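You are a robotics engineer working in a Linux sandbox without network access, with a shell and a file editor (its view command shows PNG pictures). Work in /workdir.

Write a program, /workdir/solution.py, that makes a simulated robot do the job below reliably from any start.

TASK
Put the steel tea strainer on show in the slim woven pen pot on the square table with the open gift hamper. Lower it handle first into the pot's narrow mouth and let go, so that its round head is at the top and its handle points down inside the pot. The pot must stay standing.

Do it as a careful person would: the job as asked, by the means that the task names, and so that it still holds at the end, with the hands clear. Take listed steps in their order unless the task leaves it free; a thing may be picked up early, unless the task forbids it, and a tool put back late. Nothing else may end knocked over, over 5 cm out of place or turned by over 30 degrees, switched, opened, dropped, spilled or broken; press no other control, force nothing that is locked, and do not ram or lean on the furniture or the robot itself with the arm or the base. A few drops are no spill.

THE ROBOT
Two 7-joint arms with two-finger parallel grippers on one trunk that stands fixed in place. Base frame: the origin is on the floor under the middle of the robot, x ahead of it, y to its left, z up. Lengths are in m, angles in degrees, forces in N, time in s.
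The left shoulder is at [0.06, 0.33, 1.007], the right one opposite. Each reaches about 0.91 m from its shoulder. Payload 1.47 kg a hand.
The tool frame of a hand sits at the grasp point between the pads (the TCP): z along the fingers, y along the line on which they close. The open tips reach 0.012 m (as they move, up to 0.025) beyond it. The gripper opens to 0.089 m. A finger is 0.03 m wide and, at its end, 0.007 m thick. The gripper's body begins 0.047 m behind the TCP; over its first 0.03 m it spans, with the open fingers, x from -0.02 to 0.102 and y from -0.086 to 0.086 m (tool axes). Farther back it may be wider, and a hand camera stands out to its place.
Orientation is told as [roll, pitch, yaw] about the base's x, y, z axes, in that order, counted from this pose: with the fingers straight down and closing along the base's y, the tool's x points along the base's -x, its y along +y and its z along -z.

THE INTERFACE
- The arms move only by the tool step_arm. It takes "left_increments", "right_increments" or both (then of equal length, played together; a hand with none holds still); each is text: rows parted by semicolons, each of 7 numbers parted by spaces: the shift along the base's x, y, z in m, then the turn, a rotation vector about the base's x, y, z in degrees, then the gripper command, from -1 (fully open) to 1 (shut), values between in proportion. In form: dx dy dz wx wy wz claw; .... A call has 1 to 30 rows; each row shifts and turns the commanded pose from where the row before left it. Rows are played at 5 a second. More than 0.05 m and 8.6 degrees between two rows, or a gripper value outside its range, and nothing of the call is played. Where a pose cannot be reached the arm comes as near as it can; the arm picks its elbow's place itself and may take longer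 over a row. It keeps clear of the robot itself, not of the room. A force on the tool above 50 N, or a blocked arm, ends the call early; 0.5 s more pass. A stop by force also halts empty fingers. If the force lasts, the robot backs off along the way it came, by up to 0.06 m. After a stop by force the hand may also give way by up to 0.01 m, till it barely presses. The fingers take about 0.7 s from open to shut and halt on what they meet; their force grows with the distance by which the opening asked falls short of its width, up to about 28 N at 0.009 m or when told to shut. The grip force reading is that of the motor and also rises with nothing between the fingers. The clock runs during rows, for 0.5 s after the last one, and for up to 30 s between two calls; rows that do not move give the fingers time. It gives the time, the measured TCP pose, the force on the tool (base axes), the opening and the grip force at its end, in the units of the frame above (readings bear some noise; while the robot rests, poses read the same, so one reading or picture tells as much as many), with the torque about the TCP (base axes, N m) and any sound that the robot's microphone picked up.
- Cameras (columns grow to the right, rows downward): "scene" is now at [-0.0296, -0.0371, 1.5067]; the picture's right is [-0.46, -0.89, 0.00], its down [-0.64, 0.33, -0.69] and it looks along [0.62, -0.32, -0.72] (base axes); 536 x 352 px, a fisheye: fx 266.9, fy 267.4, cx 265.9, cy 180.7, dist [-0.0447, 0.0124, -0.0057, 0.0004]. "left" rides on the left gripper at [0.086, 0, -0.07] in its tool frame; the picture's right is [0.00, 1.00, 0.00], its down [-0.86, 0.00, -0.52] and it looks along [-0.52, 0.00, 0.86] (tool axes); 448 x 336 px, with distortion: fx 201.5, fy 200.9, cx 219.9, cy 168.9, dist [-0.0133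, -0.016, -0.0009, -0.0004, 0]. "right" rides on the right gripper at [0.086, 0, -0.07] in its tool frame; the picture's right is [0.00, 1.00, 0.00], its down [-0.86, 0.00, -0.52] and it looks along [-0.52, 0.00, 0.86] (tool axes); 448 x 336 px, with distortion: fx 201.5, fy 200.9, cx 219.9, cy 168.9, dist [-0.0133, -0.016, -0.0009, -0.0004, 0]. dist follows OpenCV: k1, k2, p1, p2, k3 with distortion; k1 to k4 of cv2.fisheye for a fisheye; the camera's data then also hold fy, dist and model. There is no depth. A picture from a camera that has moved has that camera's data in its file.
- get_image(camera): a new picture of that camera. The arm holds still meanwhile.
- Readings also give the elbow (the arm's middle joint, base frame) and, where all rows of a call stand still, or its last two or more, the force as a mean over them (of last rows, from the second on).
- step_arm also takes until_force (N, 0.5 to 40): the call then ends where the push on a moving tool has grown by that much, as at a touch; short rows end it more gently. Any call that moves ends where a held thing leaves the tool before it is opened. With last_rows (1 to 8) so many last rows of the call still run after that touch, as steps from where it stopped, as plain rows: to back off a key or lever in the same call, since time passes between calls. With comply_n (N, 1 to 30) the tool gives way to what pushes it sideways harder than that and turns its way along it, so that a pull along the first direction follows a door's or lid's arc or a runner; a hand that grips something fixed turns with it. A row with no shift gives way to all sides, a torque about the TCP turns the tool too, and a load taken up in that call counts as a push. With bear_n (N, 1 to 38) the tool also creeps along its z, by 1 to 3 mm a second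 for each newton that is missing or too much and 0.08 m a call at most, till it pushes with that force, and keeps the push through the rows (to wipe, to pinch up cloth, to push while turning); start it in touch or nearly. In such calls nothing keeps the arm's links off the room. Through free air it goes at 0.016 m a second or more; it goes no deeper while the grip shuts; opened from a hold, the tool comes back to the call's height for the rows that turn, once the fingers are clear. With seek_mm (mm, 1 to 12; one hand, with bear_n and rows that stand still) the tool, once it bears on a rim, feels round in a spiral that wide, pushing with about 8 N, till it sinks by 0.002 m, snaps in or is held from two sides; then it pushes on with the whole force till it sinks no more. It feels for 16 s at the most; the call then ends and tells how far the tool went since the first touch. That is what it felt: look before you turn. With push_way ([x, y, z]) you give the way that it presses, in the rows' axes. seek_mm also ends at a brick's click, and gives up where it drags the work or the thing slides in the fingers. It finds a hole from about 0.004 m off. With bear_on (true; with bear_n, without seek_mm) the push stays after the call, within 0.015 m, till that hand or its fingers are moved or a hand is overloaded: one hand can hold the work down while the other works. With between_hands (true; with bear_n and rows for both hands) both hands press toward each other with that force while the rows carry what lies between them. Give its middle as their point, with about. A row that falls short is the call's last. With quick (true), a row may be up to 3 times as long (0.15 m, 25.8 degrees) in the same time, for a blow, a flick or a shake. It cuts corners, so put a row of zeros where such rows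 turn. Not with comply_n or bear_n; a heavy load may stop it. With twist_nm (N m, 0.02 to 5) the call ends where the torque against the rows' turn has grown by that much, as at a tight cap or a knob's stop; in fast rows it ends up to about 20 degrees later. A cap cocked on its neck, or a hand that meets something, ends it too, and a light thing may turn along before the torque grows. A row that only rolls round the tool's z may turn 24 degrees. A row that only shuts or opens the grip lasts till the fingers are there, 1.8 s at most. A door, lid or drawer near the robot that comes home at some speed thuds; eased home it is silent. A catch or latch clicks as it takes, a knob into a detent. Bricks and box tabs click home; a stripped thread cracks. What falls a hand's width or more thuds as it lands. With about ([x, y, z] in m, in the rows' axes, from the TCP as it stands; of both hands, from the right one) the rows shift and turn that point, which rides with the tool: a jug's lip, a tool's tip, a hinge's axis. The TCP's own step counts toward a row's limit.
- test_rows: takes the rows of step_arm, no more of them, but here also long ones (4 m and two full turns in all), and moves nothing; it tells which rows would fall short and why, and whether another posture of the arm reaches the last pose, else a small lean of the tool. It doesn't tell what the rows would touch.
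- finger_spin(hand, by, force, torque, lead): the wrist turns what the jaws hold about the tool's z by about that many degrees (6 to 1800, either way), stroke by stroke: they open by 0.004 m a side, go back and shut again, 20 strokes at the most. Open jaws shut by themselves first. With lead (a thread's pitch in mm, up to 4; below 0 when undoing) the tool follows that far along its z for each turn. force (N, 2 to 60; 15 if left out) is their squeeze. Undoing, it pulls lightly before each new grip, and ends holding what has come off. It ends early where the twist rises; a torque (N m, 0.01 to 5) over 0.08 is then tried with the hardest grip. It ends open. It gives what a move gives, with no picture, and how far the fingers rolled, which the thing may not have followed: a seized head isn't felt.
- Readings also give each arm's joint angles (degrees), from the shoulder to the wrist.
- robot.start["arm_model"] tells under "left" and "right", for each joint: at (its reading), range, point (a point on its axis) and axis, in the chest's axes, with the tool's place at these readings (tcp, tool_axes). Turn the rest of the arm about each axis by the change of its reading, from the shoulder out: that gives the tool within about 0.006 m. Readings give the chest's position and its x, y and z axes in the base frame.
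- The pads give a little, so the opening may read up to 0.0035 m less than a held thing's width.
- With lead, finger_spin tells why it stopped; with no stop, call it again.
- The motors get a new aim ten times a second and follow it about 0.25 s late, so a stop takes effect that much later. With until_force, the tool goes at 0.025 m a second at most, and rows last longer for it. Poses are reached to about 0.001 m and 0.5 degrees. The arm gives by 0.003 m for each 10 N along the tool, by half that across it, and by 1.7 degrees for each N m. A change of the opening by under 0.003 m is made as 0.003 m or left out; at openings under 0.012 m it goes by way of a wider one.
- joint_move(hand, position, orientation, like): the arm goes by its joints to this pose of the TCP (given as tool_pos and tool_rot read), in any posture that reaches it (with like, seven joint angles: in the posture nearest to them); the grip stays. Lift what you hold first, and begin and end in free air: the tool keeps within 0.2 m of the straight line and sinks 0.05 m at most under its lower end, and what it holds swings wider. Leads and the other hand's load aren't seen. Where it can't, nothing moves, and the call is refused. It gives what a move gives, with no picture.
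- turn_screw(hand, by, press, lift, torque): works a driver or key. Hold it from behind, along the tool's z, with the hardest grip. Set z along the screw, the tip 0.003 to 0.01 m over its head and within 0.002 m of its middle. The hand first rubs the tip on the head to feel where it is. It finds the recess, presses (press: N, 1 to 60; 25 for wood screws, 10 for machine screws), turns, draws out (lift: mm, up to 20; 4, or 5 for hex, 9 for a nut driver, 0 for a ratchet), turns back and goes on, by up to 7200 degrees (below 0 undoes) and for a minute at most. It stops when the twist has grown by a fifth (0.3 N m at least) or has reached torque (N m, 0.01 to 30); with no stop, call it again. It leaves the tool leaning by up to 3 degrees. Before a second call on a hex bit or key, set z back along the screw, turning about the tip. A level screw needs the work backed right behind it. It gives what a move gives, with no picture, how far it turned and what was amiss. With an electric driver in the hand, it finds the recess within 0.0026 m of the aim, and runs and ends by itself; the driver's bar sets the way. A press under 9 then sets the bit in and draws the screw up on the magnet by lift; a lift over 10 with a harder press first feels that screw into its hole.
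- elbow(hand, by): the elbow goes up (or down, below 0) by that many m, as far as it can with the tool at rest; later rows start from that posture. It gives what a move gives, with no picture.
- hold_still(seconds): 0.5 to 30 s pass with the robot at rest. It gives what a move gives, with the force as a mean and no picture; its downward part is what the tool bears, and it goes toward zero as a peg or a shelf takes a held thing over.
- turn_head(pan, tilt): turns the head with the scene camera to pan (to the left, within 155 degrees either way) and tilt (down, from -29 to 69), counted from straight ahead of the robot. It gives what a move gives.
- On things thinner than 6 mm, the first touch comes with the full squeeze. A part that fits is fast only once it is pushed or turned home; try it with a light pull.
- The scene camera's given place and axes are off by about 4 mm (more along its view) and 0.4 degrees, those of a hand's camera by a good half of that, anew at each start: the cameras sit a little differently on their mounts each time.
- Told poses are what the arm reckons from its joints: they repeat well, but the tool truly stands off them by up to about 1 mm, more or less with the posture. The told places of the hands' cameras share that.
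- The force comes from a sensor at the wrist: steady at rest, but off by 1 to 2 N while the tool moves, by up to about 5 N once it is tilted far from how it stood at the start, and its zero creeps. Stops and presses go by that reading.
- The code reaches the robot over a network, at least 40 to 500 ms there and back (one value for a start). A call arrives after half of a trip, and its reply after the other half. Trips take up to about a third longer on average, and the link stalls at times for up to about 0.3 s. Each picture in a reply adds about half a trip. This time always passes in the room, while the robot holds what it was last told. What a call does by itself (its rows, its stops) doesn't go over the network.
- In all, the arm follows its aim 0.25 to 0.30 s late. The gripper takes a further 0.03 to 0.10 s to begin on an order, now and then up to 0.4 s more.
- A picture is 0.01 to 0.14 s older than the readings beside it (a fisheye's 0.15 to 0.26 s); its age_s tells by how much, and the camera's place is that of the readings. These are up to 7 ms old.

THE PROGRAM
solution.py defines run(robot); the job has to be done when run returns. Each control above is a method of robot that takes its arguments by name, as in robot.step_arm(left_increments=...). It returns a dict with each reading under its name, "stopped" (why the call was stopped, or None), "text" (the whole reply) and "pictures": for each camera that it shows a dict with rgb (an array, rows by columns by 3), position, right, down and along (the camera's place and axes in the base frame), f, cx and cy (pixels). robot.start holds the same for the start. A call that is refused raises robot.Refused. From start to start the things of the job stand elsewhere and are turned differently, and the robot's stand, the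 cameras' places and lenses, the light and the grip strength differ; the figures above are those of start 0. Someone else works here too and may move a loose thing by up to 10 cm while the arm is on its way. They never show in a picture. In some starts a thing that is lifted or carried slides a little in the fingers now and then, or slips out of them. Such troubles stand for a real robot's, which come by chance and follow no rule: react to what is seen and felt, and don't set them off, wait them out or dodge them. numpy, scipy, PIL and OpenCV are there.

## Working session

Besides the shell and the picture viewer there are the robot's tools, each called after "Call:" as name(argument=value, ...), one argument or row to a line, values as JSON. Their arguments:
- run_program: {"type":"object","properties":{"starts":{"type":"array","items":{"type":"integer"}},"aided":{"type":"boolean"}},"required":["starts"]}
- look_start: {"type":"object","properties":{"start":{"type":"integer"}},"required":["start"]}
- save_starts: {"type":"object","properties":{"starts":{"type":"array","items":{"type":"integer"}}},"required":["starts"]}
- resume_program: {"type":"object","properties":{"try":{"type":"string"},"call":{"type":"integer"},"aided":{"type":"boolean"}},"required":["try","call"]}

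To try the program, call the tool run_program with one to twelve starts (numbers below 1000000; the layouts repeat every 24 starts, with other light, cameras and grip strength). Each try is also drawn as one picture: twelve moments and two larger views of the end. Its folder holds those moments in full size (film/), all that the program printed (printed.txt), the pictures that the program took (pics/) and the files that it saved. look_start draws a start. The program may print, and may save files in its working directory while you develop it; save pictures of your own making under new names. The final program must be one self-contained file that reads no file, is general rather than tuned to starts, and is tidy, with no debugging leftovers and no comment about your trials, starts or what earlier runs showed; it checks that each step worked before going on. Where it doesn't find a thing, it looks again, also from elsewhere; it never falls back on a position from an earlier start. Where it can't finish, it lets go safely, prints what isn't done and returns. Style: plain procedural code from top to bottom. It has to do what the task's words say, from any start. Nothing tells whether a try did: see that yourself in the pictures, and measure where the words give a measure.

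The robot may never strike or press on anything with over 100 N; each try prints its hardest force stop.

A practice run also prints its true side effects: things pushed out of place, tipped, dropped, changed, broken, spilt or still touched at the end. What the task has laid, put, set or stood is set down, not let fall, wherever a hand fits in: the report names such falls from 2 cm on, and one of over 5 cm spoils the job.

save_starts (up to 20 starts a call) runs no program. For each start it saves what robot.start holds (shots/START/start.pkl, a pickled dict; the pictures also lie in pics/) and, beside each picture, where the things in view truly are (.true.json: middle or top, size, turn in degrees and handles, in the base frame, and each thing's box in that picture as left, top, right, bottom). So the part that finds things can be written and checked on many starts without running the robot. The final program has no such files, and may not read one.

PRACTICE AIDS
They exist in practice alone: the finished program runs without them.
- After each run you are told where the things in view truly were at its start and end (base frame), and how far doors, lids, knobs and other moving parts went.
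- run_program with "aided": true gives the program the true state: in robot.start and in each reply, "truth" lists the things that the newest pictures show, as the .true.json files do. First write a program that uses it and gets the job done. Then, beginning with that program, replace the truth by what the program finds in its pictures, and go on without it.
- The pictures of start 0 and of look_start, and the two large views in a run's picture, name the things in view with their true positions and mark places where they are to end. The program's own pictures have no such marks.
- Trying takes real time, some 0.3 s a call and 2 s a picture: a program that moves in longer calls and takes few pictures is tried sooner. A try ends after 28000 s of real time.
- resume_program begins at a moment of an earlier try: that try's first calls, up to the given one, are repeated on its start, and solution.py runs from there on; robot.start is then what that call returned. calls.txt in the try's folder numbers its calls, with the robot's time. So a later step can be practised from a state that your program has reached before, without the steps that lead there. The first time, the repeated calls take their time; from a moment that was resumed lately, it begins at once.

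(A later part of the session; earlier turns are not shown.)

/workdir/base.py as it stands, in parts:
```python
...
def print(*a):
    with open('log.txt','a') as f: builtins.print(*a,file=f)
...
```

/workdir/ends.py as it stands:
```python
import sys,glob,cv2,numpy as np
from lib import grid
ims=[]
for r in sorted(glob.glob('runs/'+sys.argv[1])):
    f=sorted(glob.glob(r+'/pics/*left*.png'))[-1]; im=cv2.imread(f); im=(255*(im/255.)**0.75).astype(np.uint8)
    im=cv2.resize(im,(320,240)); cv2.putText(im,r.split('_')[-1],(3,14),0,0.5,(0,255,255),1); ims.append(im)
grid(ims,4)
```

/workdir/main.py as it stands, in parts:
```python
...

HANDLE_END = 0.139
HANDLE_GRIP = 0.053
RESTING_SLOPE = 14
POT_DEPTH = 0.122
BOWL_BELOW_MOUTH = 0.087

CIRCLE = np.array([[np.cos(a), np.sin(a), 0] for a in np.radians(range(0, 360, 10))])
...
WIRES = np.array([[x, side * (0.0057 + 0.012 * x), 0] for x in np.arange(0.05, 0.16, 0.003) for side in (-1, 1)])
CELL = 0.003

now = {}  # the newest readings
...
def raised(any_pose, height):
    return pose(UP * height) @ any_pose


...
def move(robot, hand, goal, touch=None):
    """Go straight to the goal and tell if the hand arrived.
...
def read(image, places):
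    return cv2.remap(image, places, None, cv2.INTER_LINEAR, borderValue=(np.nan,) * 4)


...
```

View /workdir/pics/m.png

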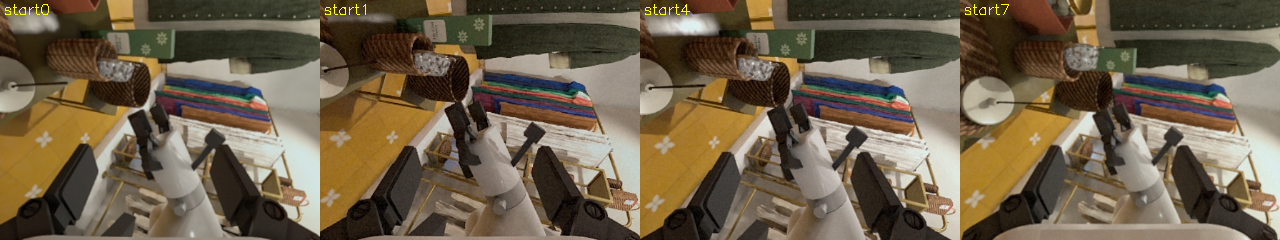

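```bash
cd /workdir && cp main.py main_v5.py && grep -v '# DEV' main.py > solution.py && python3 - <<'EOF'
import ast,re
s=open('/workdir/solution.py').read(); t=ast.parse(s)
names=[n.name for n in t.body if isinstance(n,(ast.FunctionDef,ast.ClassDef))]+[x.id for n in t.body if isinstance(n,ast.Assign) for x in n.targets]
print('unused:',[n for n in names if len(re.findall(r'\b'+n+r'\b',s))<2])
for f in t.body:
    if isinstance(f,ast.FunctionDef):
        used={n.id for n in ast.walk(f) if isinstance(n,ast.Name) and isinstance(n.ctx,ast.Load)}
        st={n.id for n in ast.walk(f) if isinstance(n,ast.Name) and isinstance(n.ctx,ast.Store)}|{a.arg for a in f.args.args}
        if st-used-{'_'}: print(f.name,st-used)
print(len(s.split('\n')),max(map(len,s.split('\n'))),re.findall(r'dev_|truth|open\(|pickle',s))
EOF
sed -n '/^# -* the steps/,$p' solution.py
```

```text
unused: ['run']
730 115 []
# ---------------------------------------------------------------- the steps

def lookout(hand, forward=0.0, outward=0.0):
    """A pose high over the space in front of the robot, with the camera looking down on it."""
    side = 1 if hand == 'left' else -1
    return facing([0.62 + forward, side * (0.2 + outward), CLEAR_HEIGHT], heading(-20 * side, 50))


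def survey(robot):
    """Find the lying strainer and the pot's mouth, from more places if the first ones don't do."""
    for hand in jaws:
        take_posture(robot, hand, [lookout(hand)])
        if jaws[hand] < OPEN:
            set_jaws(robot, hand, OPEN)
    level = turned('y', -RESTING_SLOPE)
    for places in ([(0, 0), (0, 0.07), (0.07, 0.03)], [(0.1, -0.05), (0.1, 0.1), (0.03, -0.05)],
                   [(-0.05, 0.15), (0.05, 0.2), (-0.05, 0.05)]):
        views = []
        for place in places:
            for hand in jaws:
                move(robot, hand, lookout(hand, *place))
                views.append(look(robot, hand))
        mouth_match, mouth = search(views, like_mouth, [0.72, 0, 0.76], [0.35, 0.5, 0.1])
        bowl_match, bowl = search(views, like_bowl, [0.72, 0, mouth[2] - BOWL_BELOW_MOUTH], [0.35, 0.5, 0.001])
        guesses = [pose(bowl) @ turned('ZY', yaw, RESTING_SLOPE) for yaw in range(0, 360, 20)]
        strainer = fit(views, views, guesses, [0.003, 0.003, 0.004, 0, 0, 8], level, rounds=5)
        strainer = fit(views, views, [strainer], [0.004, 0.004, 0.005, 0, 0, 4], level)
        head, handle = match(views, views, strainer)
        if mouth_match > 0.24 and bowl_match > 0.35 and head > 0.3 and handle > 0.1:
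            return strainer, mouth
    raise Setback('the strainer or the pot is not to be seen')


def pick_route(strainer):
    """The left hand's way to the handle: three places to look from, then in low from the side."""
    across = azimuth_of(strainer[:3, 0]) - 90
    spot = (strainer @ [HANDLE_GRIP, 0, 0, 1])[:3]
    steep, slanted = (facing(spot, heading(across, dip), heading(across + 90)) for dip in (55, 40))
    grasp = facing((strainer @ [HANDLE_GRIP, 0, 0.013, 1])[:3], heading(across, 32), strainer[:3, 0])
    short, beside = (pose(-distance * heading(across)) @ grasp for distance in (0.03, 0.018))
    return [backed(steep, 0.15), backed(slanted, 0.085), raised(short, 0.01), beside, grasp]


def handle_hold():
    """How the strainer lies in the left hand once the pads have turned its handle flat."""
    return facing([0, 0, 0.011], np.array([0, 1, 0]), [1, 0, 0.17]) @ pose([-HANDLE_GRIP, 0, 0])


def rim_pinch(strainer):
    """The left hand's pose with one finger in the bowl and the other outside it."""
    across = azimuth_of(strainer[:3, 0]) - 90
    return backed(facing((strainer @ [0, 0.033, 0, 1])[:3], heading(across, 58), strainer[:3, 0]), 0.011)


def ring_grasp(strainer, dip=33):
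    """The right hand's pose across the ring, from behind the bowl and with the handle hanging free."""
    along, out = strainer[:3, 0], strainer[:3, 2]
    fingers = along * np.sin(np.radians(dip)) + out * np.cos(np.radians(dip))
    return backed(facing(strainer[:3, 3], fingers, -along), 0.006)


def ring_hold():
    """How the strainer is meant to sit in the right hand."""
    return np.linalg.inv(ring_grasp(np.eye(4)))


def upright(position, azimuth):
    return facing(position, heading(azimuth), -UP)


def meeting_place(strainer):
    """Where the strainer changes hands: upright over its own place, as far as the right arm reaches."""
    meeting = upright(strainer[:3, 3] + 0.2 * UP, 45)
    for _ in range(15):
        if within_reach('right', ring_grasp(meeting), 0.03):
            break
        meeting = backed(meeting, 0.01)
    return meeting


def watch_pose(mouth):
    """Where the left hand's camera sees the pot's mouth and the space above it."""
    return facing(mouth - 0.19 * heading(-43) + 0.15 * UP, heading(-55, 20), heading(35))


def pot_side(mouth):
    """The azimuth from which the right hand comes to the pot."""
    shoulder = arm_at(now['arm_model']['right'], np.zeros(7))[2][0]
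    return azimuth_of(mouth - shoulder)


def waiting_place(mouth):
    """Where the strainer hangs short of the pot, so that both cameras see the mouth."""
    side = pot_side(mouth)
    return upright(mouth - 0.12 * heading(side) + (HANDLE_END + 0.075) * UP, side + 30)


def prepare(robot, strainer, mouth, meeting):
    """Give both arms a posture from which they can go through the whole job."""
    route, offer = pick_route(strainer), meeting @ np.linalg.inv(handle_hold())
    route += [raised(route[-1], 0.06), offer, backed(offer, 0.08), raised(backed(offer, 0.08), 0.08)]
    take_posture(robot, 'left', [lookout('left')] + route + [watch_pose(mouth)])
    over = upright(mouth, pot_side(mouth))
    stations = [meeting, raised(meeting, 0.1), waiting_place(mouth), raised(over, 0.17), raised(over, 0.02)]
    route = [backed(ring_grasp(meeting, 15), 0.09)] + [ring_grasp(station) for station in stations]
    take_posture(robot, 'right', [lookout('right')] + route)


def close_in(robot, strainer, stops):
    """Take the left hand through the first stops of its way, making sure that the strainer still lies there."""
    level, close_views = turned('y', -RESTING_SLOPE), []
    for stop in range(stops):
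        if stop == 2:
            set_jaws(robot, 'left', 0.03)
        move(robot, 'left', pick_route(strainer)[stop])
        close, far = look(robot, 'left'), look(robot, 'right')
        fresh = fit([far], [close], [strainer], [0.004, 0.004, 0.002, 0, 0, 2], level)
        if match([far], [], fresh)[0] < 0.3 or not near(fresh, strainer, 0.018, 10):
            raise Setback('the strainer is not where it was')
        close_views.append(close)
        strainer = fit(close_views[:2] + [far], close_views, [fresh], [0.003, 0.003, 0.003, 0, 0, 2], level)
    return strainer


def draw_closer(robot, strainer):
    """Pinch the rim with the left hand and bring the strainer so near that its handle can be taken."""
    pinch, grasp = rim_pinch(strainer), pick_route(strainer)[-1]
    take_posture(robot, 'left', [lookout('left')] + pick_route(strainer)[:2] + [backed(pinch, 0.04), pinch])
    pulls = [pose(distance * strainer[:3, 1]) for distance in (0.02, 0.03, 0.04, 0.05, 0.06)]
    pull = next((pull for pull in pulls if within_reach('left', pull @ grasp, 0.03)), pulls[-1])
    pinch = rim_pinch(close_in(robot, strainer, 2))
    set_jaws(robot, 'left', 0.03)
    move(robot, 'left', backed(pinch, 0.04))
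    if not move(robot, 'left', pinch, touch=4):
        raise Setback('the left hand does not get to the rim')
    set_jaws(robot, 'left', 0)
    check_hold('left')
    move(robot, 'left', raised(pinch, 0.007))
    move(robot, 'left', pull @ raised(pinch, 0.007))
    move(robot, 'left', pull @ pinch, touch=4)
    set_jaws(robot, 'left', 0.03)
    withdraw(robot)


def pick_up(robot, strainer):
    """Feel for the ground beside the handle, slide the lower finger under it, grip and lift."""
    beside, grasp = pick_route(close_in(robot, strainer, 3))[3:]
    move(robot, 'left', raised(beside, 0.006))
    if move(robot, 'left', raised(beside, -0.016), touch=2.5):
        raise Setback('the left hand feels no ground beside the handle')
    ground = tool('left')[2, 3] - beside[2, 3]
    move(robot, 'left', raised(beside, ground + 0.003))
    move(robot, 'left', raised(grasp, ground + 0.001), touch=4)
    set_jaws(robot, 'left', 0)
    check_hold('left')
    grips['left'] = handle_hold()
    move(robot, 'left', raised(tool('left'), 0.06))


def measure_offer(heads, handles, guesses, spread):
    """Update how the strainer lies in the left hand, in which it may have slid or swung."""
    hold = fit(heads, handles, guesses, spread, pose([HANDLE_GRIP, 0, 0]))
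    if match(heads[-1:], [], hold)[0] < 0.35:
        raise Setback('the strainer is not to be seen in the left hand')
    grips['left'] = hold


def hand_over(robot, meeting):
    """Hold the strainer upright with the left hand and take it by the ring with the right."""
    offer = meeting @ np.linalg.inv(handle_hold())
    move(robot, 'left', backed(offer, 0.025))
    move(robot, 'right', backed(ring_grasp(meeting, 15), 0.09))
    first, first_pose = look(robot, 'right'), tool('left')
    move(robot, 'left', offer)
    views = moved_between(first, first_pose, look(robot, 'right'), tool('left'), hidden=0.095)
    grip = pose([HANDLE_GRIP, 0, 0])
    guesses = [handle_hold() @ grip @ turned('z', swing) @ np.linalg.inv(grip) for swing in range(-75, 76, 10)]
    measure_offer(views, views, guesses, [0.006, 0.006, 0.002, 0, 0, 7])
    lean = gap(tool('left') @ grips['left'], meeting)[1] @ meeting[:3, 2]
    if abs(lean) > 70:
        raise Setback('the strainer has swung round in the left hand')
    if abs(lean) > 12:
        move(robot, 'left', meeting @ turned('z', -0.6 * lean) @ np.linalg.inv(grips['left']))
    for distance in (0.06, 0.03, 0):
        goal = backed(ring_grasp(tool('left') @ grips['left']), distance)
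        if not move(robot, 'right', goal, touch=5 if distance < 0.05 else None):
            raise Setback('the right hand met something on its way to the ring')
        view = carried(look(robot, 'right'), tool('left'))
        measure_offer([view], [], [grips['left']], [0.002, 0.002, 0.001, 0, 0, 0])
    move(robot, 'right', ring_grasp(tool('left') @ grips['left']), touch=5)
    set_jaws(robot, 'right', 0)
    check_hold('right')
    grips['right'] = ring_hold()
    set_jaws(robot, 'left', 0.04)
    move(robot, 'left', backed(tool('left'), 0.08))
    move(robot, 'right', raised(tool('right'), 0.1))


def carry(robot, strainer, touch=None):
    """Bring the strainer to this pose with the right hand."""
    return move(robot, 'right', strainer @ np.linalg.inv(grips['right']), touch)


def find_pot(robot, mouth):
    """Carry the strainer up to the pot and set the left hand to watch: the mouth and the left's view."""
    carry(robot, waiting_place(mouth))
    move(robot, 'left', raised(tool('left'), max(0, mouth[2] + 0.16 - tool('left')[2, 3])))
    jaws['left'] = OPEN
    for height in (0, 0.02, 0.06):
        move(robot, 'left', raised(watch_pose(mouth), height))
        views = [look(robot, 'right'), look(robot, 'left')]
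        mouth_match, found = search(views, like_mouth, mouth, [0.17, 0.17, 0.012], 0.003)
        if mouth_match > 0.25:
            if np.linalg.norm(found[:2] - mouth[:2]) < 0.025:
                return found, views[-1]
            mouth = np.r_[found[:2], mouth[2]]
            carry(robot, waiting_place(mouth))
    raise Setback('the pot is not to be seen')


def watch(robot, mouth, first):
    """A new picture from the left hand, in which the pot has to stand as in the first."""
    view = look(robot, 'left')
    if not unmoved(view, first, mouth):
        raise Setback('the pot is not where it was')
    return view


def measure_hold(side_views, guesses, spread, least):
    """Update how the strainer sits in the right hand, from the left camera's views of the handle."""
    hold = fit([], side_views, guesses, spread)
    if min(match([], [view], hold)[1] for view in side_views) < least:
        raise Setback('the handle is not to be seen below the right hand')
    if not near(hold, ring_hold(), 0.02, 30):
        raise Setback('the strainer sits askew in the right hand')
    grips['right'] = hold


def lower_into_pot(robot, mouth, first):
    """Guide the handle's tip through the mouth, lower it to the pot's floor and open the hand."""
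    over, first_pose = upright(mouth, pot_side(mouth)), tool('right')
    carry(robot, raised(over, HANDLE_END + 0.05))
    views = moved_between(first, first_pose, watch(robot, mouth, first), tool('right'))
    guesses = [ring_hold() @ turned('yz', pitch, roll) for pitch in range(-32, 33, 6) for roll in (-4, 4)]
    measure_hold(views, guesses, [0.002, 0.001, 0.003, 3, 3, 3], least=0.25)
    for tip_height in (0.03, 0.012, -0.015):
        if not carry(robot, raised(over, HANDLE_END + tip_height), touch=3):
            raise Setback('the handle met something at the mouth')
        views[1] = carried(changes(watch(robot, mouth, first), first), tool('right'))
        measure_hold(views, [grips['right']], [0.001, 0.001, 0.002, 2, 1, 1], least=0.08)
        tip = tool('right') @ grips['right'] @ [HANDLE_END, 0, 0, 1]
        if tip_height < 0.02 and np.linalg.norm(tip[:2] - mouth[:2]) > 0.016:
            raise Setback('the handle is not over the middle of the mouth')
    standing = raised(over, HANDLE_END - POT_DEPTH)
    carry(robot, raised(standing, -0.018), touch=2.5)
    if not near(tool('right') @ grips['right'], standing, 0.022, 5):
        raise Setback('the handle does not go down into the pot')
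    roll = abs(tool('right')[2, 1])  # the lower finger of a rolled hand sinks toward the rim as it opens
    move(robot, 'right', raised(tool('right'), 0.004 + 0.02 * roll))
    set_jaws(robot, 'right', 0.085)


def stands_in_pot(robot, mouth):
    """With the right hand open and drawn back, whether the cameras show the head on top of the pot."""
    set_jaws(robot, 'right', 0.085)
    standing = upright(mouth + (HANDLE_END - POT_DEPTH) * UP, pot_side(mouth))
    for distance in (0.1, 0.04):
        move(robot, 'right', raised(backed(tool('right'), distance), 0.02))
        views = [look(robot, hand) for hand in jaws]
        strainer = fit(views, [], [standing], [0.004, 0.008, 0.008, 20, 8, 8], pose([HANDLE_END, 0, 0]), rounds=10)
        if match(views, [], strainer)[0] > 0.47:
            return True
    return False


def withdraw(robot):
    """Bring both hands up and clear, an empty one backing out first."""
    for hand in sorted(jaws, key=holds):
        if not holds(hand):
            set_jaws(robot, hand, max(jaws[hand], 0.03 if hand == 'left' else 0.085))
            if tool(hand)[2, 3] < CLEAR_HEIGHT - 0.05:
                move(robot, hand, backed(tool(hand), 0.07), touch=15)
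        move(robot, hand, raised(tool(hand), max(0, CLEAR_HEIGHT - 0.04 - tool(hand)[2, 3])), touch=15)


def put_back(robot, strainer, meeting):
    """Lay a held strainer down where it was found; the right hand first gives it back to the left."""
    if holds('right') and not holds('left'):
        offer = meeting @ np.linalg.inv(handle_hold())
        jaws['left'] = 0.05
        move(robot, 'left', backed(offer, 0.08))
        carry(robot, raised(meeting, 0.1))
        carry(robot, meeting)
        move(robot, 'left', offer, touch=5)
        set_jaws(robot, 'left', 0)
        check_hold('left')
    if holds('right'):
        set_jaws(robot, 'right', 0.085)
        move(robot, 'right', backed(tool('right'), 0.12))
    if holds('left'):
        short, _, grasp = pick_route(strainer)[2:]
        move(robot, 'left', raised(grasp, 0.08))
        move(robot, 'left', grasp, touch=3)
        set_jaws(robot, 'left', 0.03)
        move(robot, 'left', pose(short[:3, 3] - grasp[:3, 3]) @ tool('left'))
    withdraw(robot)


def give_up(robot, strainer, meeting):
    """Lay the strainer down if a hand still holds it, and tell what is not done."""
    for _ in range(3):
        try:
            withdraw(robot)
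            put_back(robot, strainer, meeting)
            break
        except Setback as setback:
            print('Setback:', setback)
    print('Not done: the strainer is not in the pen pot.')
    if holds('left') or holds('right'):
        print('It could not be laid down safely either and is still held.')


def run(robot):
    now.update(robot.start)
    strainer = mouth = meeting = None
    for attempt in range(ATTEMPTS):
        try:
            if attempt:
                withdraw(robot)
            if attempt and attempt % TRIES_PER_GRIP == 0:
                put_back(robot, strainer, meeting)
            if not holds('left') and not holds('right'):
                strainer, mouth = survey(robot)
                if not within_reach('left', pick_route(strainer)[-1], 0.015):
                    draw_closer(robot, strainer)
                    strainer, mouth = survey(robot)
                meeting = meeting_place(strainer)
                prepare(robot, strainer, mouth, meeting)
                pick_up(robot, strainer)
            if not holds('right'):
                hand_over(robot, meeting)
            mouth, view = find_pot(robot, mouth)
            try:
                lower_into_pot(robot, mouth, view)
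            except Setback:
                if holds('right'):  # a strainer that has slipped out may well have landed in the pot
                    raise
            if not stands_in_pot(robot, mouth):
                raise Setback('the strainer is not to be seen in the pot')
            withdraw(robot)
            print('The strainer stands in the pen pot.')
            return
        except Setback as setback:
            print('Setback:', setback)
    give_up(robot, strainer, meeting)
```

```bash
cd /workdir && python3 - <<'EOF'
s=open('main.py').read()
def rep(a,b):
    global s
    assert s.count(a)==1,a
    s=s.replace(a,b)
rep('''    move(robot, 'left', raised(pinch, 0.007))
    move(robot, 'left', pull @ raised(pinch, 0.007))
    move(robot, 'left', pull @ pinch, touch=4)
''','''    for goal in (raised(pinch, 0.007), pull @ raised(pinch, 0.007), pull @ pinch):
        move(robot, 'left', goal, touch=4)
''')
rep("print('Not done: the strainer is not in the pen pot.')","print('Not done: the strainer has not been seen standing in the pen pot.')")
rep('''HANDLE_END = 0.139
HANDLE_GRIP = 0.053
RESTING_SLOPE = 14
POT_DEPTH = 0.122
BOWL_BELOW_MOUTH = 0.087
''','''HANDLE_END = 0.139  # from the ring's middle
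HANDLE_GRIP = 0.053  # from the ring's middle
RESTING_SLOPE = 14  # of the handle, when the strainer lies on its bowl
POT_DEPTH = 0.122
BOWL_BELOW_MOUTH = 0.087  # with the strainer lying and the pot standing on one table
''')
rep("CELL = 0.003\n","CELL = 0.003  # of a top view\n")
open('main.py','w').write(s)
EOF
grep -v '# DEV' main.py > solution.py && python3 -c "import solution" && cp solution.py final_v6.py && md5sum solution.py && sed -n 1,40p solution.py
```

```text
5a9265291ef2cb06fc55360b393ff8fc  solution.py
"""Stand the tea strainer, handle first, in the woven pen pot.

The left hand picks the strainer up by its handle and holds it upright. The right hand takes it
over by the ring, which leaves the whole handle free, and lowers it into the pot while the left
hand's camera watches from the side.

Poses are 4 x 4 matrices in the base frame, lengths in m, angles in degrees. The strainer's frame
sits in the middle of its ring, with x along the handle and z out of the bowl's open side.
"""
import cv2
import numpy as np
from scipy.spatial.transform import Rotation

UP = np.array([0.0, 0.0, 1.0])
FINGERS_DOWN = np.diag([-1.0, 1.0, -1.0])
OPEN = 0.089
CLEAR_HEIGHT = 1.0
ATTEMPTS = 9
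TRIES_PER_GRIP = 3

HANDLE_END = 0.139  # from the ring's middle
HANDLE_GRIP = 0.053  # from the ring's middle
RESTING_SLOPE = 14  # of the handle, when the strainer lies on its bowl
POT_DEPTH = 0.122
BOWL_BELOW_MOUTH = 0.087  # with the strainer lying and the pot standing on one table

CIRCLE = np.array([[np.cos(a), np.sin(a), 0] for a in np.radians(range(0, 360, 10))])
HEAD = np.vstack([CIRCLE * radius - UP * depth for radius, depth in
                  [(0.035, -0.005), (0.035, -0.001), (0.031, 0.012), (0.029, 0.022), (0.02, 0.03)]])
WIRES = np.array([[x, side * (0.0057 + 0.012 * x), 0] for x in np.arange(0.05, 0.16, 0.003) for side in (-1, 1)])
CELL = 0.003  # of a top view

now = {}  # the newest readings
jaws = {'left': OPEN, 'right': OPEN}  # the opening asked of each hand
grips = {}  # the strainer's pose in the frame of each hand that holds it


class Setback(Exception):
    """A step did not work out; the job is taken up again from what the hands then hold."""
```

Call:
run_program(
  starts=[240012,351013,462014,573015,684016,795017,816018,927019,138020,249021,360022,471023],
)

```text
start 240012: the program ran to its end; ended at 158 s after 76 calls; force stops 0; side effects: none; picture: runs/031_start240012/film.png
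truly, at the start (base frame, m): tea strainer middle [0.811, 0.175, 0.65], turned -135.0 degrees; woven pen pot middle [0.817, -0.054, 0.683], turned 33.0 degrees
truly, at the end (base frame, m): tea strainer middle [0.814, -0.048, 0.72], turned -139.0 degrees; woven pen pot middle [0.816, -0.054, 0.682], turned 32.0 degrees; agarbatti stick middle [0.752, 0.052, 0.712], turned -135.0 degrees; incense box middle [0.91, -0.101, 0.737], turned -143.0 degrees; incense holder middle [0.745, 0.045, 0.641], turned -135.0 degrees; oval woven mat middle [0.802, 0.139, 0.623], turned -135.0 degrees; snack jar middle [0.972, 0.027, 0.726], turned -146.0 degrees; snack jar middle [0.989, 0.153, 0.718], turned -162.0 degrees; snack jar middle [1.003, 0.23, 0.717], turned -170.0 degrees
The strainer stands in the pen pot.

start 351013: the program ran to its end; ended at 189 s after 102 calls; force stops 0; side effects: none; picture: runs/031_start351013/film.png
truly, at the start (base frame, m): tea strainer middle [0.767, 0.081, 0.65], turned -135.0 degrees; woven pen pot middle [0.813, -0.113, 0.683], turned -135.0 degrees
truly, at the end (base frame, m): tea strainer middle [0.814, -0.113, 0.721], turned -168.0 degrees; woven pen pot middle [0.813, -0.113, 0.682], turned -135.0 degrees; agarbatti stick middle [0.708, -0.042, 0.712], turned -135.0 degrees; incense box middle [0.866, -0.194, 0.737], turned -143.0 degrees; incense holder middle [0.702, -0.048, 0.641], turned -135.0 degrees; oval woven mat middle [0.758, 0.046, 0.623], turned -135.0 degrees; snack jar middle [0.929, -0.067, 0.726], turned -146.0 degrees; snack jar middle [0.945, 0.06, 0.718], turned -162.0 degrees; snack jar middle [0.96, 0.136, 0.717], turned -170.0 degrees; spice jar middle [0.985,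 -0.02, 0.725], turned -154.0 degrees; incense box middle [1.014, 0.035, 0.756], turned -115.0 degrees; snack jar middle [1.024, 0.102, 0.736], turned -178.0 degrees
Setback: the strainer is not where it was
The strainer stands in the pen pot.

start 462014: the program ran to its end; ended at 127 s after 76 calls; force stops 0; side effects: none; picture: runs/031_start462014/film.png
truly, at the start (base frame, m): tea strainer middle [0.694, -0.013, 0.65], turned -135.0 degrees; woven pen pot middle [0.706, -0.243, 0.683], turned -140.0 degrees; agarbatti stick middle [0.635, -0.136, 0.712], turned -135.0 degrees; oval woven mat middle [0.684, -0.048, 0.623], turned -135.0 degrees; snack jar middle [0.887, 0.042, 0.717], turned -170.0 degrees
truly, at the end (base frame, m): tea strainer middle [0.705, -0.243, 0.72], turned -175.0 degrees; woven pen pot middle [0.703, -0.243, 0.682], turned -141.0 degrees; agarbatti stick middle [0.635, -0.136, 0.712], turned -135.0 degrees; incense box middle [0.793, -0.288, 0.737], turned -143.0 degrees; incense holder middle [0.629, -0.142, 0.641], turned -135.0 degrees; oval woven mat middle [0.685, -0.048, 0.623], turned -135.0 degrees; snack jar middle [0.856, -0.161, 0.726], turned -146.0 degrees; snack jar middle [0.872, -0.034, 0.718], turned -162.0 degrees; snack jar middle [0.887, 0.042, 0.717], turned -170.0 degrees; spice jar middle [0.912, -0.114, 0.725], turned -154.0 degrees
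The strainer stands in the pen pot.

start 573015: the program ran to its end; ended at 197 s after 102 calls; force stops 0; side effects: none; picture: runs/031_start573015/film.png
truly, at the start (base frame, m): tea strainer middle [0.728, 0.191, 0.65], turned -135.0 degrees; woven pen pot middle [0.76, -0.039, 0.683], turned -156.0 degrees; incense box middle [0.827, -0.085, 0.737], turned -143.0 degrees; agarbatti stick middle [0.669, 0.068, 0.712], turned -135.0 degrees
truly, at the end (base frame, m): tea strainer middle [0.76, -0.037, 0.721], turned -167.0 degrees; woven pen pot middle [0.76, -0.039, 0.682], turned -156.0 degrees; agarbatti stick middle [0.669, 0.068, 0.712], turned -135.0 degrees; incense box middle [0.827, -0.085, 0.737], turned -143.0 degrees; incense holder middle [0.663, 0.062, 0.641], turned -135.0 degrees; oval woven mat middle [0.719, 0.156, 0.623], turned -135.0 degrees; snack jar middle [0.89, 0.043, 0.726], turned -146.0 degrees; snack jar middle [0.906, 0.169, 0.718], turned -162.0 degrees; snack jar middle [0.921, 0.246, 0.717], turned -170.0 degrees; spice jar middle [0.946, 0.089, 0.725], turned -154.0 degrees; incense box middle [0.975, 0.145, 0.756], turned -115.0 degrees
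Setback: the strainer is not where it was
The strainer stands in the pen pot.

start 684016: the program ran to its end; ended at 144 s after 76 calls; force stops 0; side effects: none; picture: runs/031_start684016/film.png
truly, at the start (base frame, m): tea strainer middle [0.767, 0.131, 0.65], turned -135.0 degrees; woven pen pot middle [0.786, -0.102, 0.683], turned -118.0 degrees; agarbatti stick middle [0.708, 0.008, 0.712], turned -135.0 degrees; incense box middle [0.866, -0.145, 0.737], turned -143.0 degrees; incense holder middle [0.701, 0.002, 0.641], turned -135.0 degrees
truly, at the end (base frame, m): tea strainer middle [0.787, -0.101, 0.72], turned 168.0 degrees; woven pen pot middle [0.784, -0.103, 0.682], turned -118.0 degrees; agarbatti stick middle [0.708, 0.008, 0.712], turned -135.0 degrees; incense box middle [0.866, -0.145, 0.737], turned -143.0 degrees; incense holder middle [0.702, 0.001, 0.641], turned -135.0 degrees; oval woven mat middle [0.757, 0.095, 0.623], turned -135.0 degrees; snack jar middle [0.929, -0.017, 0.726], turned -146.0 degrees; snack jar middle [0.945, 0.109, 0.718], turned -162.0 degrees; snack jar middle [0.96, 0.186, 0.717], turned -170.0 degrees; spice jar middle [0.985, 0.029, 0.725], turned -154.0 degrees
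The strainer stands in the pen pot.

start 795017: the program ran to its end; ended at 185 s after 102 calls; force stops 0; side effects: none; picture: runs/031_start795017/film.png
truly, at the start (base frame, m): tea strainer middle [0.786, 0.149, 0.65], turned -135.0 degrees; woven pen pot middle [0.832, -0.045, 0.683], turned -135.0 degrees
truly, at the end (base frame, m): tea strainer middle [0.832, -0.044, 0.721], turned -157.0 degrees; woven pen pot middle [0.832, -0.045, 0.682], turned -135.0 degrees; agarbatti stick middle [0.727, 0.026, 0.712], turned -135.0 degrees; incense box middle [0.885, -0.126, 0.737], turned -143.0 degrees; incense holder middle [0.72, 0.02, 0.641], turned -135.0 degrees; snack jar middle [0.947, 0.001, 0.726], turned -146.0 degrees; oval woven mat middle [0.777, 0.113, 0.623], turned -135.0 degrees; snack jar middle [0.964, 0.128, 0.718], turned -162.0 degrees; spice jar middle [1.003, 0.048, 0.725], turned -154.0 degrees; snack jar middle [0.978, 0.204, 0.717], turned -170.0 degrees; incense box middle [1.032, 0.103, 0.756], turned -115.0 degrees
Setback: the strainer is not where it was
The strainer stands in the pen pot.

start 816018: the program ran to its end; ended at 182 s after 104 calls; force stops 0; side effects: none; picture: runs/031_start816018/film.png
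truly, at the start (base frame, m): tea strainer middle [0.67, 0.108, 0.65], turned -135.0 degrees; woven pen pot middle [0.716, -0.086, 0.683], turned -135.0 degrees; agarbatti stick middle [0.61, -0.015, 0.712], turned -135.0 degrees; incense box middle [0.769, -0.168, 0.737], turned -143.0 degrees; incense holder middle [0.604, -0.021, 0.641], turned -135.0 degrees
truly, at the end (base frame, m): tea strainer middle [0.717, -0.087, 0.72], turned -160.0 degrees; woven pen pot middle [0.716, -0.086, 0.682], turned -135.0 degrees; agarbatti stick middle [0.611, -0.015, 0.712], turned -135.0 degrees; incense box middle [0.769, -0.168, 0.737], turned -143.0 degrees; incense holder middle [0.604, -0.021, 0.641], turned -135.0 degrees; snack jar middle [0.831, -0.04, 0.726], turned -146.0 degrees; oval woven mat middle [0.66, 0.072, 0.623], turned -135.0 degrees; snack jar middle [0.848, 0.086, 0.718], turned -162.0 degrees; snack jar middle [0.862, 0.163, 0.717], turned -170.0 degrees; spice jar middle [0.887, 0.006, 0.725], turned -154.0 degrees; incense box middle [0.916, 0.062, 0.756], turned -115.0 degrees
Setback: the strainer is not where it was
The strainer stands in the pen pot.

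start 927019: the program ran to its end; ended at 133 s after 77 calls; force stops 0; side effects: none; picture: runs/031_start927019/film.png
truly, at the start (base frame, m): tea strainer middle [0.631, 0.218, 0.65], turned -135.0 degrees; woven pen pot middle [0.662, -0.003, 0.683], turned -142.0 degrees; agarbatti stick middle [0.571, 0.095, 0.712], turned -135.0 degrees; incense box middle [0.73, -0.058, 0.737], turned -143.0 degrees
truly, at the end (base frame, m): tea strainer middle [0.661, -0.002, 0.721], turned -162.0 degrees; woven pen pot middle [0.662, -0.003, 0.682], turned -142.0 degrees; agarbatti stick middle [0.572, 0.095, 0.712], turned -135.0 degrees; incense box middle [0.73, -0.058, 0.737], turned -143.0 degrees; incense holder middle [0.565, 0.088, 0.641], turned -135.0 degrees; oval woven mat middle [0.622, 0.182, 0.623], turned -135.0 degrees; snack jar middle [0.792, 0.07, 0.726], turned -146.0 degrees; snack jar middle [0.809, 0.196, 0.718], turned -162.0 degrees; snack jar middle [0.823, 0.273, 0.717], turned -170.0 degrees; spice jar middle [0.848, 0.116, 0.725], turned -154.0 degrees; incense box middle [0.877, 0.171, 0.756], turned -115.0 degrees
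The strainer stands in the pen pot.

start 138020: the program ran to its end; ended at 190 s after 103 calls; force stops 0; side effects: none; picture: runs/031_start138020/film.png
truly, at the start (base frame, m): tea strainer middle [0.695, 0.083, 0.65], turned -135.0 degrees; woven pen pot middle [0.702, -0.143, 0.683], turned -55.0 degrees; agarbatti stick middle [0.636, -0.04, 0.712], turned -135.0 degrees; incense box middle [0.794, -0.193, 0.737], turned -143.0 degrees; oval woven mat middle [0.685, 0.048, 0.623], turned -135.0 degrees; incense holder middle [0.629, -0.047, 0.641], turned -135.0 degrees
truly, at the end (base frame, m): tea strainer middle [0.702, -0.143, 0.72], turned -174.0 degrees; woven pen pot middle [0.702, -0.144, 0.682], turned -55.0 degrees; agarbatti stick middle [0.636, -0.04, 0.712], turned -135.0 degrees; incense box middle [0.794, -0.193, 0.737], turned -143.0 degrees; incense holder middle [0.63, -0.047, 0.641], turned -135.0 degrees; oval woven mat middle [0.687, 0.047, 0.623], turned -135.0 degrees; snack jar middle [0.857, -0.065, 0.726], turned -146.0 degrees; snack jar middle [0.873, 0.061, 0.718], turned -162.0 degrees; snack jar middle [0.887, 0.138, 0.717], turned -170.0 degrees
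Setback: the strainer is not where it was
The strainer stands in the pen pot.

start 249021: the program ran to its end; ended at 141 s after 76 calls; force stops 0; side effects: none; picture: runs/031_start249021/film.png
truly, at the start (base frame, m): tea strainer middle [0.605, 0.314, 0.65], turned -135.0 degrees; woven pen pot middle [0.604, 0.076, 0.683], turned -141.0 degrees; incense box middle [0.704, 0.038, 0.737], turned -143.0 degrees; agarbatti stick middle [0.546, 0.191, 0.712], turned -135.0 degrees; snack jar middle [0.767, 0.166, 0.726], turned -146.0 degrees; incense holder middle [0.54, 0.185, 0.641], turned -135.0 degrees; oval woven mat middle [0.595, 0.279, 0.623], turned -135.0 degrees; snack jar middle [0.798, 0.369, 0.717], turned -170.0 degrees; snack jar middle [0.783, 0.292, 0.718], turned -162.0 degrees
truly, at the end (base frame, m): tea strainer middle [0.601, 0.077, 0.721], turned -138.0 degrees; woven pen pot middle [0.603, 0.076, 0.682], turned -142.0 degrees; agarbatti stick middle [0.546, 0.191, 0.712], turned -135.0 degrees; incense box middle [0.704, 0.038, 0.737], turned -143.0 degrees; incense holder middle [0.54, 0.184, 0.641], turned -135.0 degrees; oval woven mat middle [0.596, 0.278, 0.623], turned -135.0 degrees; snack jar middle [0.767, 0.166, 0.726], turned -146.0 degrees; snack jar middle [0.783, 0.292, 0.718], turned -162.0 degrees
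The strainer stands in the pen pot.

start 360022: the program ran to its end; ended at 138 s after 76 calls; force stops 0; side effects: none; picture: runs/031_start360022/film.png
truly, at the start (base frame, m): tea strainer middle [0.651, 0.086, 0.65], turned -135.0 degrees; woven pen pot middle [0.697, -0.109, 0.683], turned -135.0 degrees; agarbatti stick middle [0.592, -0.037, 0.712], turned -135.0 degrees; incense holder middle [0.585, -0.044, 0.641], turned -135.0 degrees; oval woven mat middle [0.641, 0.05, 0.623], turned -135.0 degrees; incense box middle [0.75, -0.19, 0.737], turned -143.0 degrees
truly, at the end (base frame, m): tea strainer middle [0.697, -0.108, 0.721], turned -157.0 degrees; woven pen pot middle [0.697, -0.109, 0.682], turned -135.0 degrees; agarbatti stick middle [0.592, -0.037, 0.712], turned -135.0 degrees; incense box middle [0.75, -0.19, 0.737], turned -143.0 degrees; incense holder middle [0.586, -0.044, 0.641], turned -135.0 degrees; oval woven mat middle [0.642, 0.05, 0.623], turned -135.0 degrees; snack jar middle [0.813, -0.062, 0.726], turned -146.0 degrees; snack jar middle [0.829, 0.064, 0.718], turned -162.0 degrees; snack jar middle [0.844, 0.141, 0.717], turned -170.0 degrees; spice jar middle [0.869, -0.016, 0.725], turned -154.0 degrees; incense box middle [0.898, 0.039, 0.756], turned -115.0 degrees
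The strainer stands in the pen pot.

start 471023: the program ran to its end; ended at 188 s after 103 calls; force stops 0; side effects: none; picture: runs/031_start471023/film.png
truly, at the start (base frame, m): tea strainer middle [0.816, 0.103, 0.65], turned -135.0 degrees; woven pen pot middle [0.865, -0.112, 0.683], turned -68.0 degrees; agarbatti stick middle [0.757, -0.02, 0.712], turned -135.0 degrees; oval woven mat middle [0.806, 0.068, 0.623], turned -135.0 degrees
truly, at the end (base frame, m): tea strainer middle [0.865, -0.114, 0.72], turned -168.0 degrees; woven pen pot middle [0.864, -0.113, 0.682], turned -68.0 degrees; agarbatti stick middle [0.757, -0.02, 0.712], turned -135.0 degrees; incense box middle [0.915, -0.172, 0.737], turned -143.0 degrees; incense holder middle [0.751, -0.026, 0.641], turned -135.0 degrees; oval woven mat middle [0.807, 0.068, 0.623], turned -135.0 degrees; snack jar middle [0.977, -0.045, 0.726], turned -146.0 degrees; snack jar middle [0.994, 0.082, 0.718], turned -162.0 degrees; snack jar middle [1.008, 0.158, 0.717], turned -170.0 degrees; spice jar middle [1.033, 0.002, 0.725], turned -154.0 degrees; incense box middle [1.062, 0.057, 0.756], turned -115.0 degrees; snack jar middle [1.073, 0.124, 0.736], turned -178.0 degrees
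Setback: the strainer is not where it was
The strainer stands in the pen pot.
```

```bash
cd /workdir && md5sum solution.py final_v6.py && python3 ends.py '031*' && ls pics/m.png && wc -l solution.py
```

```text
5a9265291ef2cb06fc55360b393ff8fc  solution.py
5a9265291ef2cb06fc55360b393ff8fc  final_v6.py
pics/m.png
728 solution.py
```

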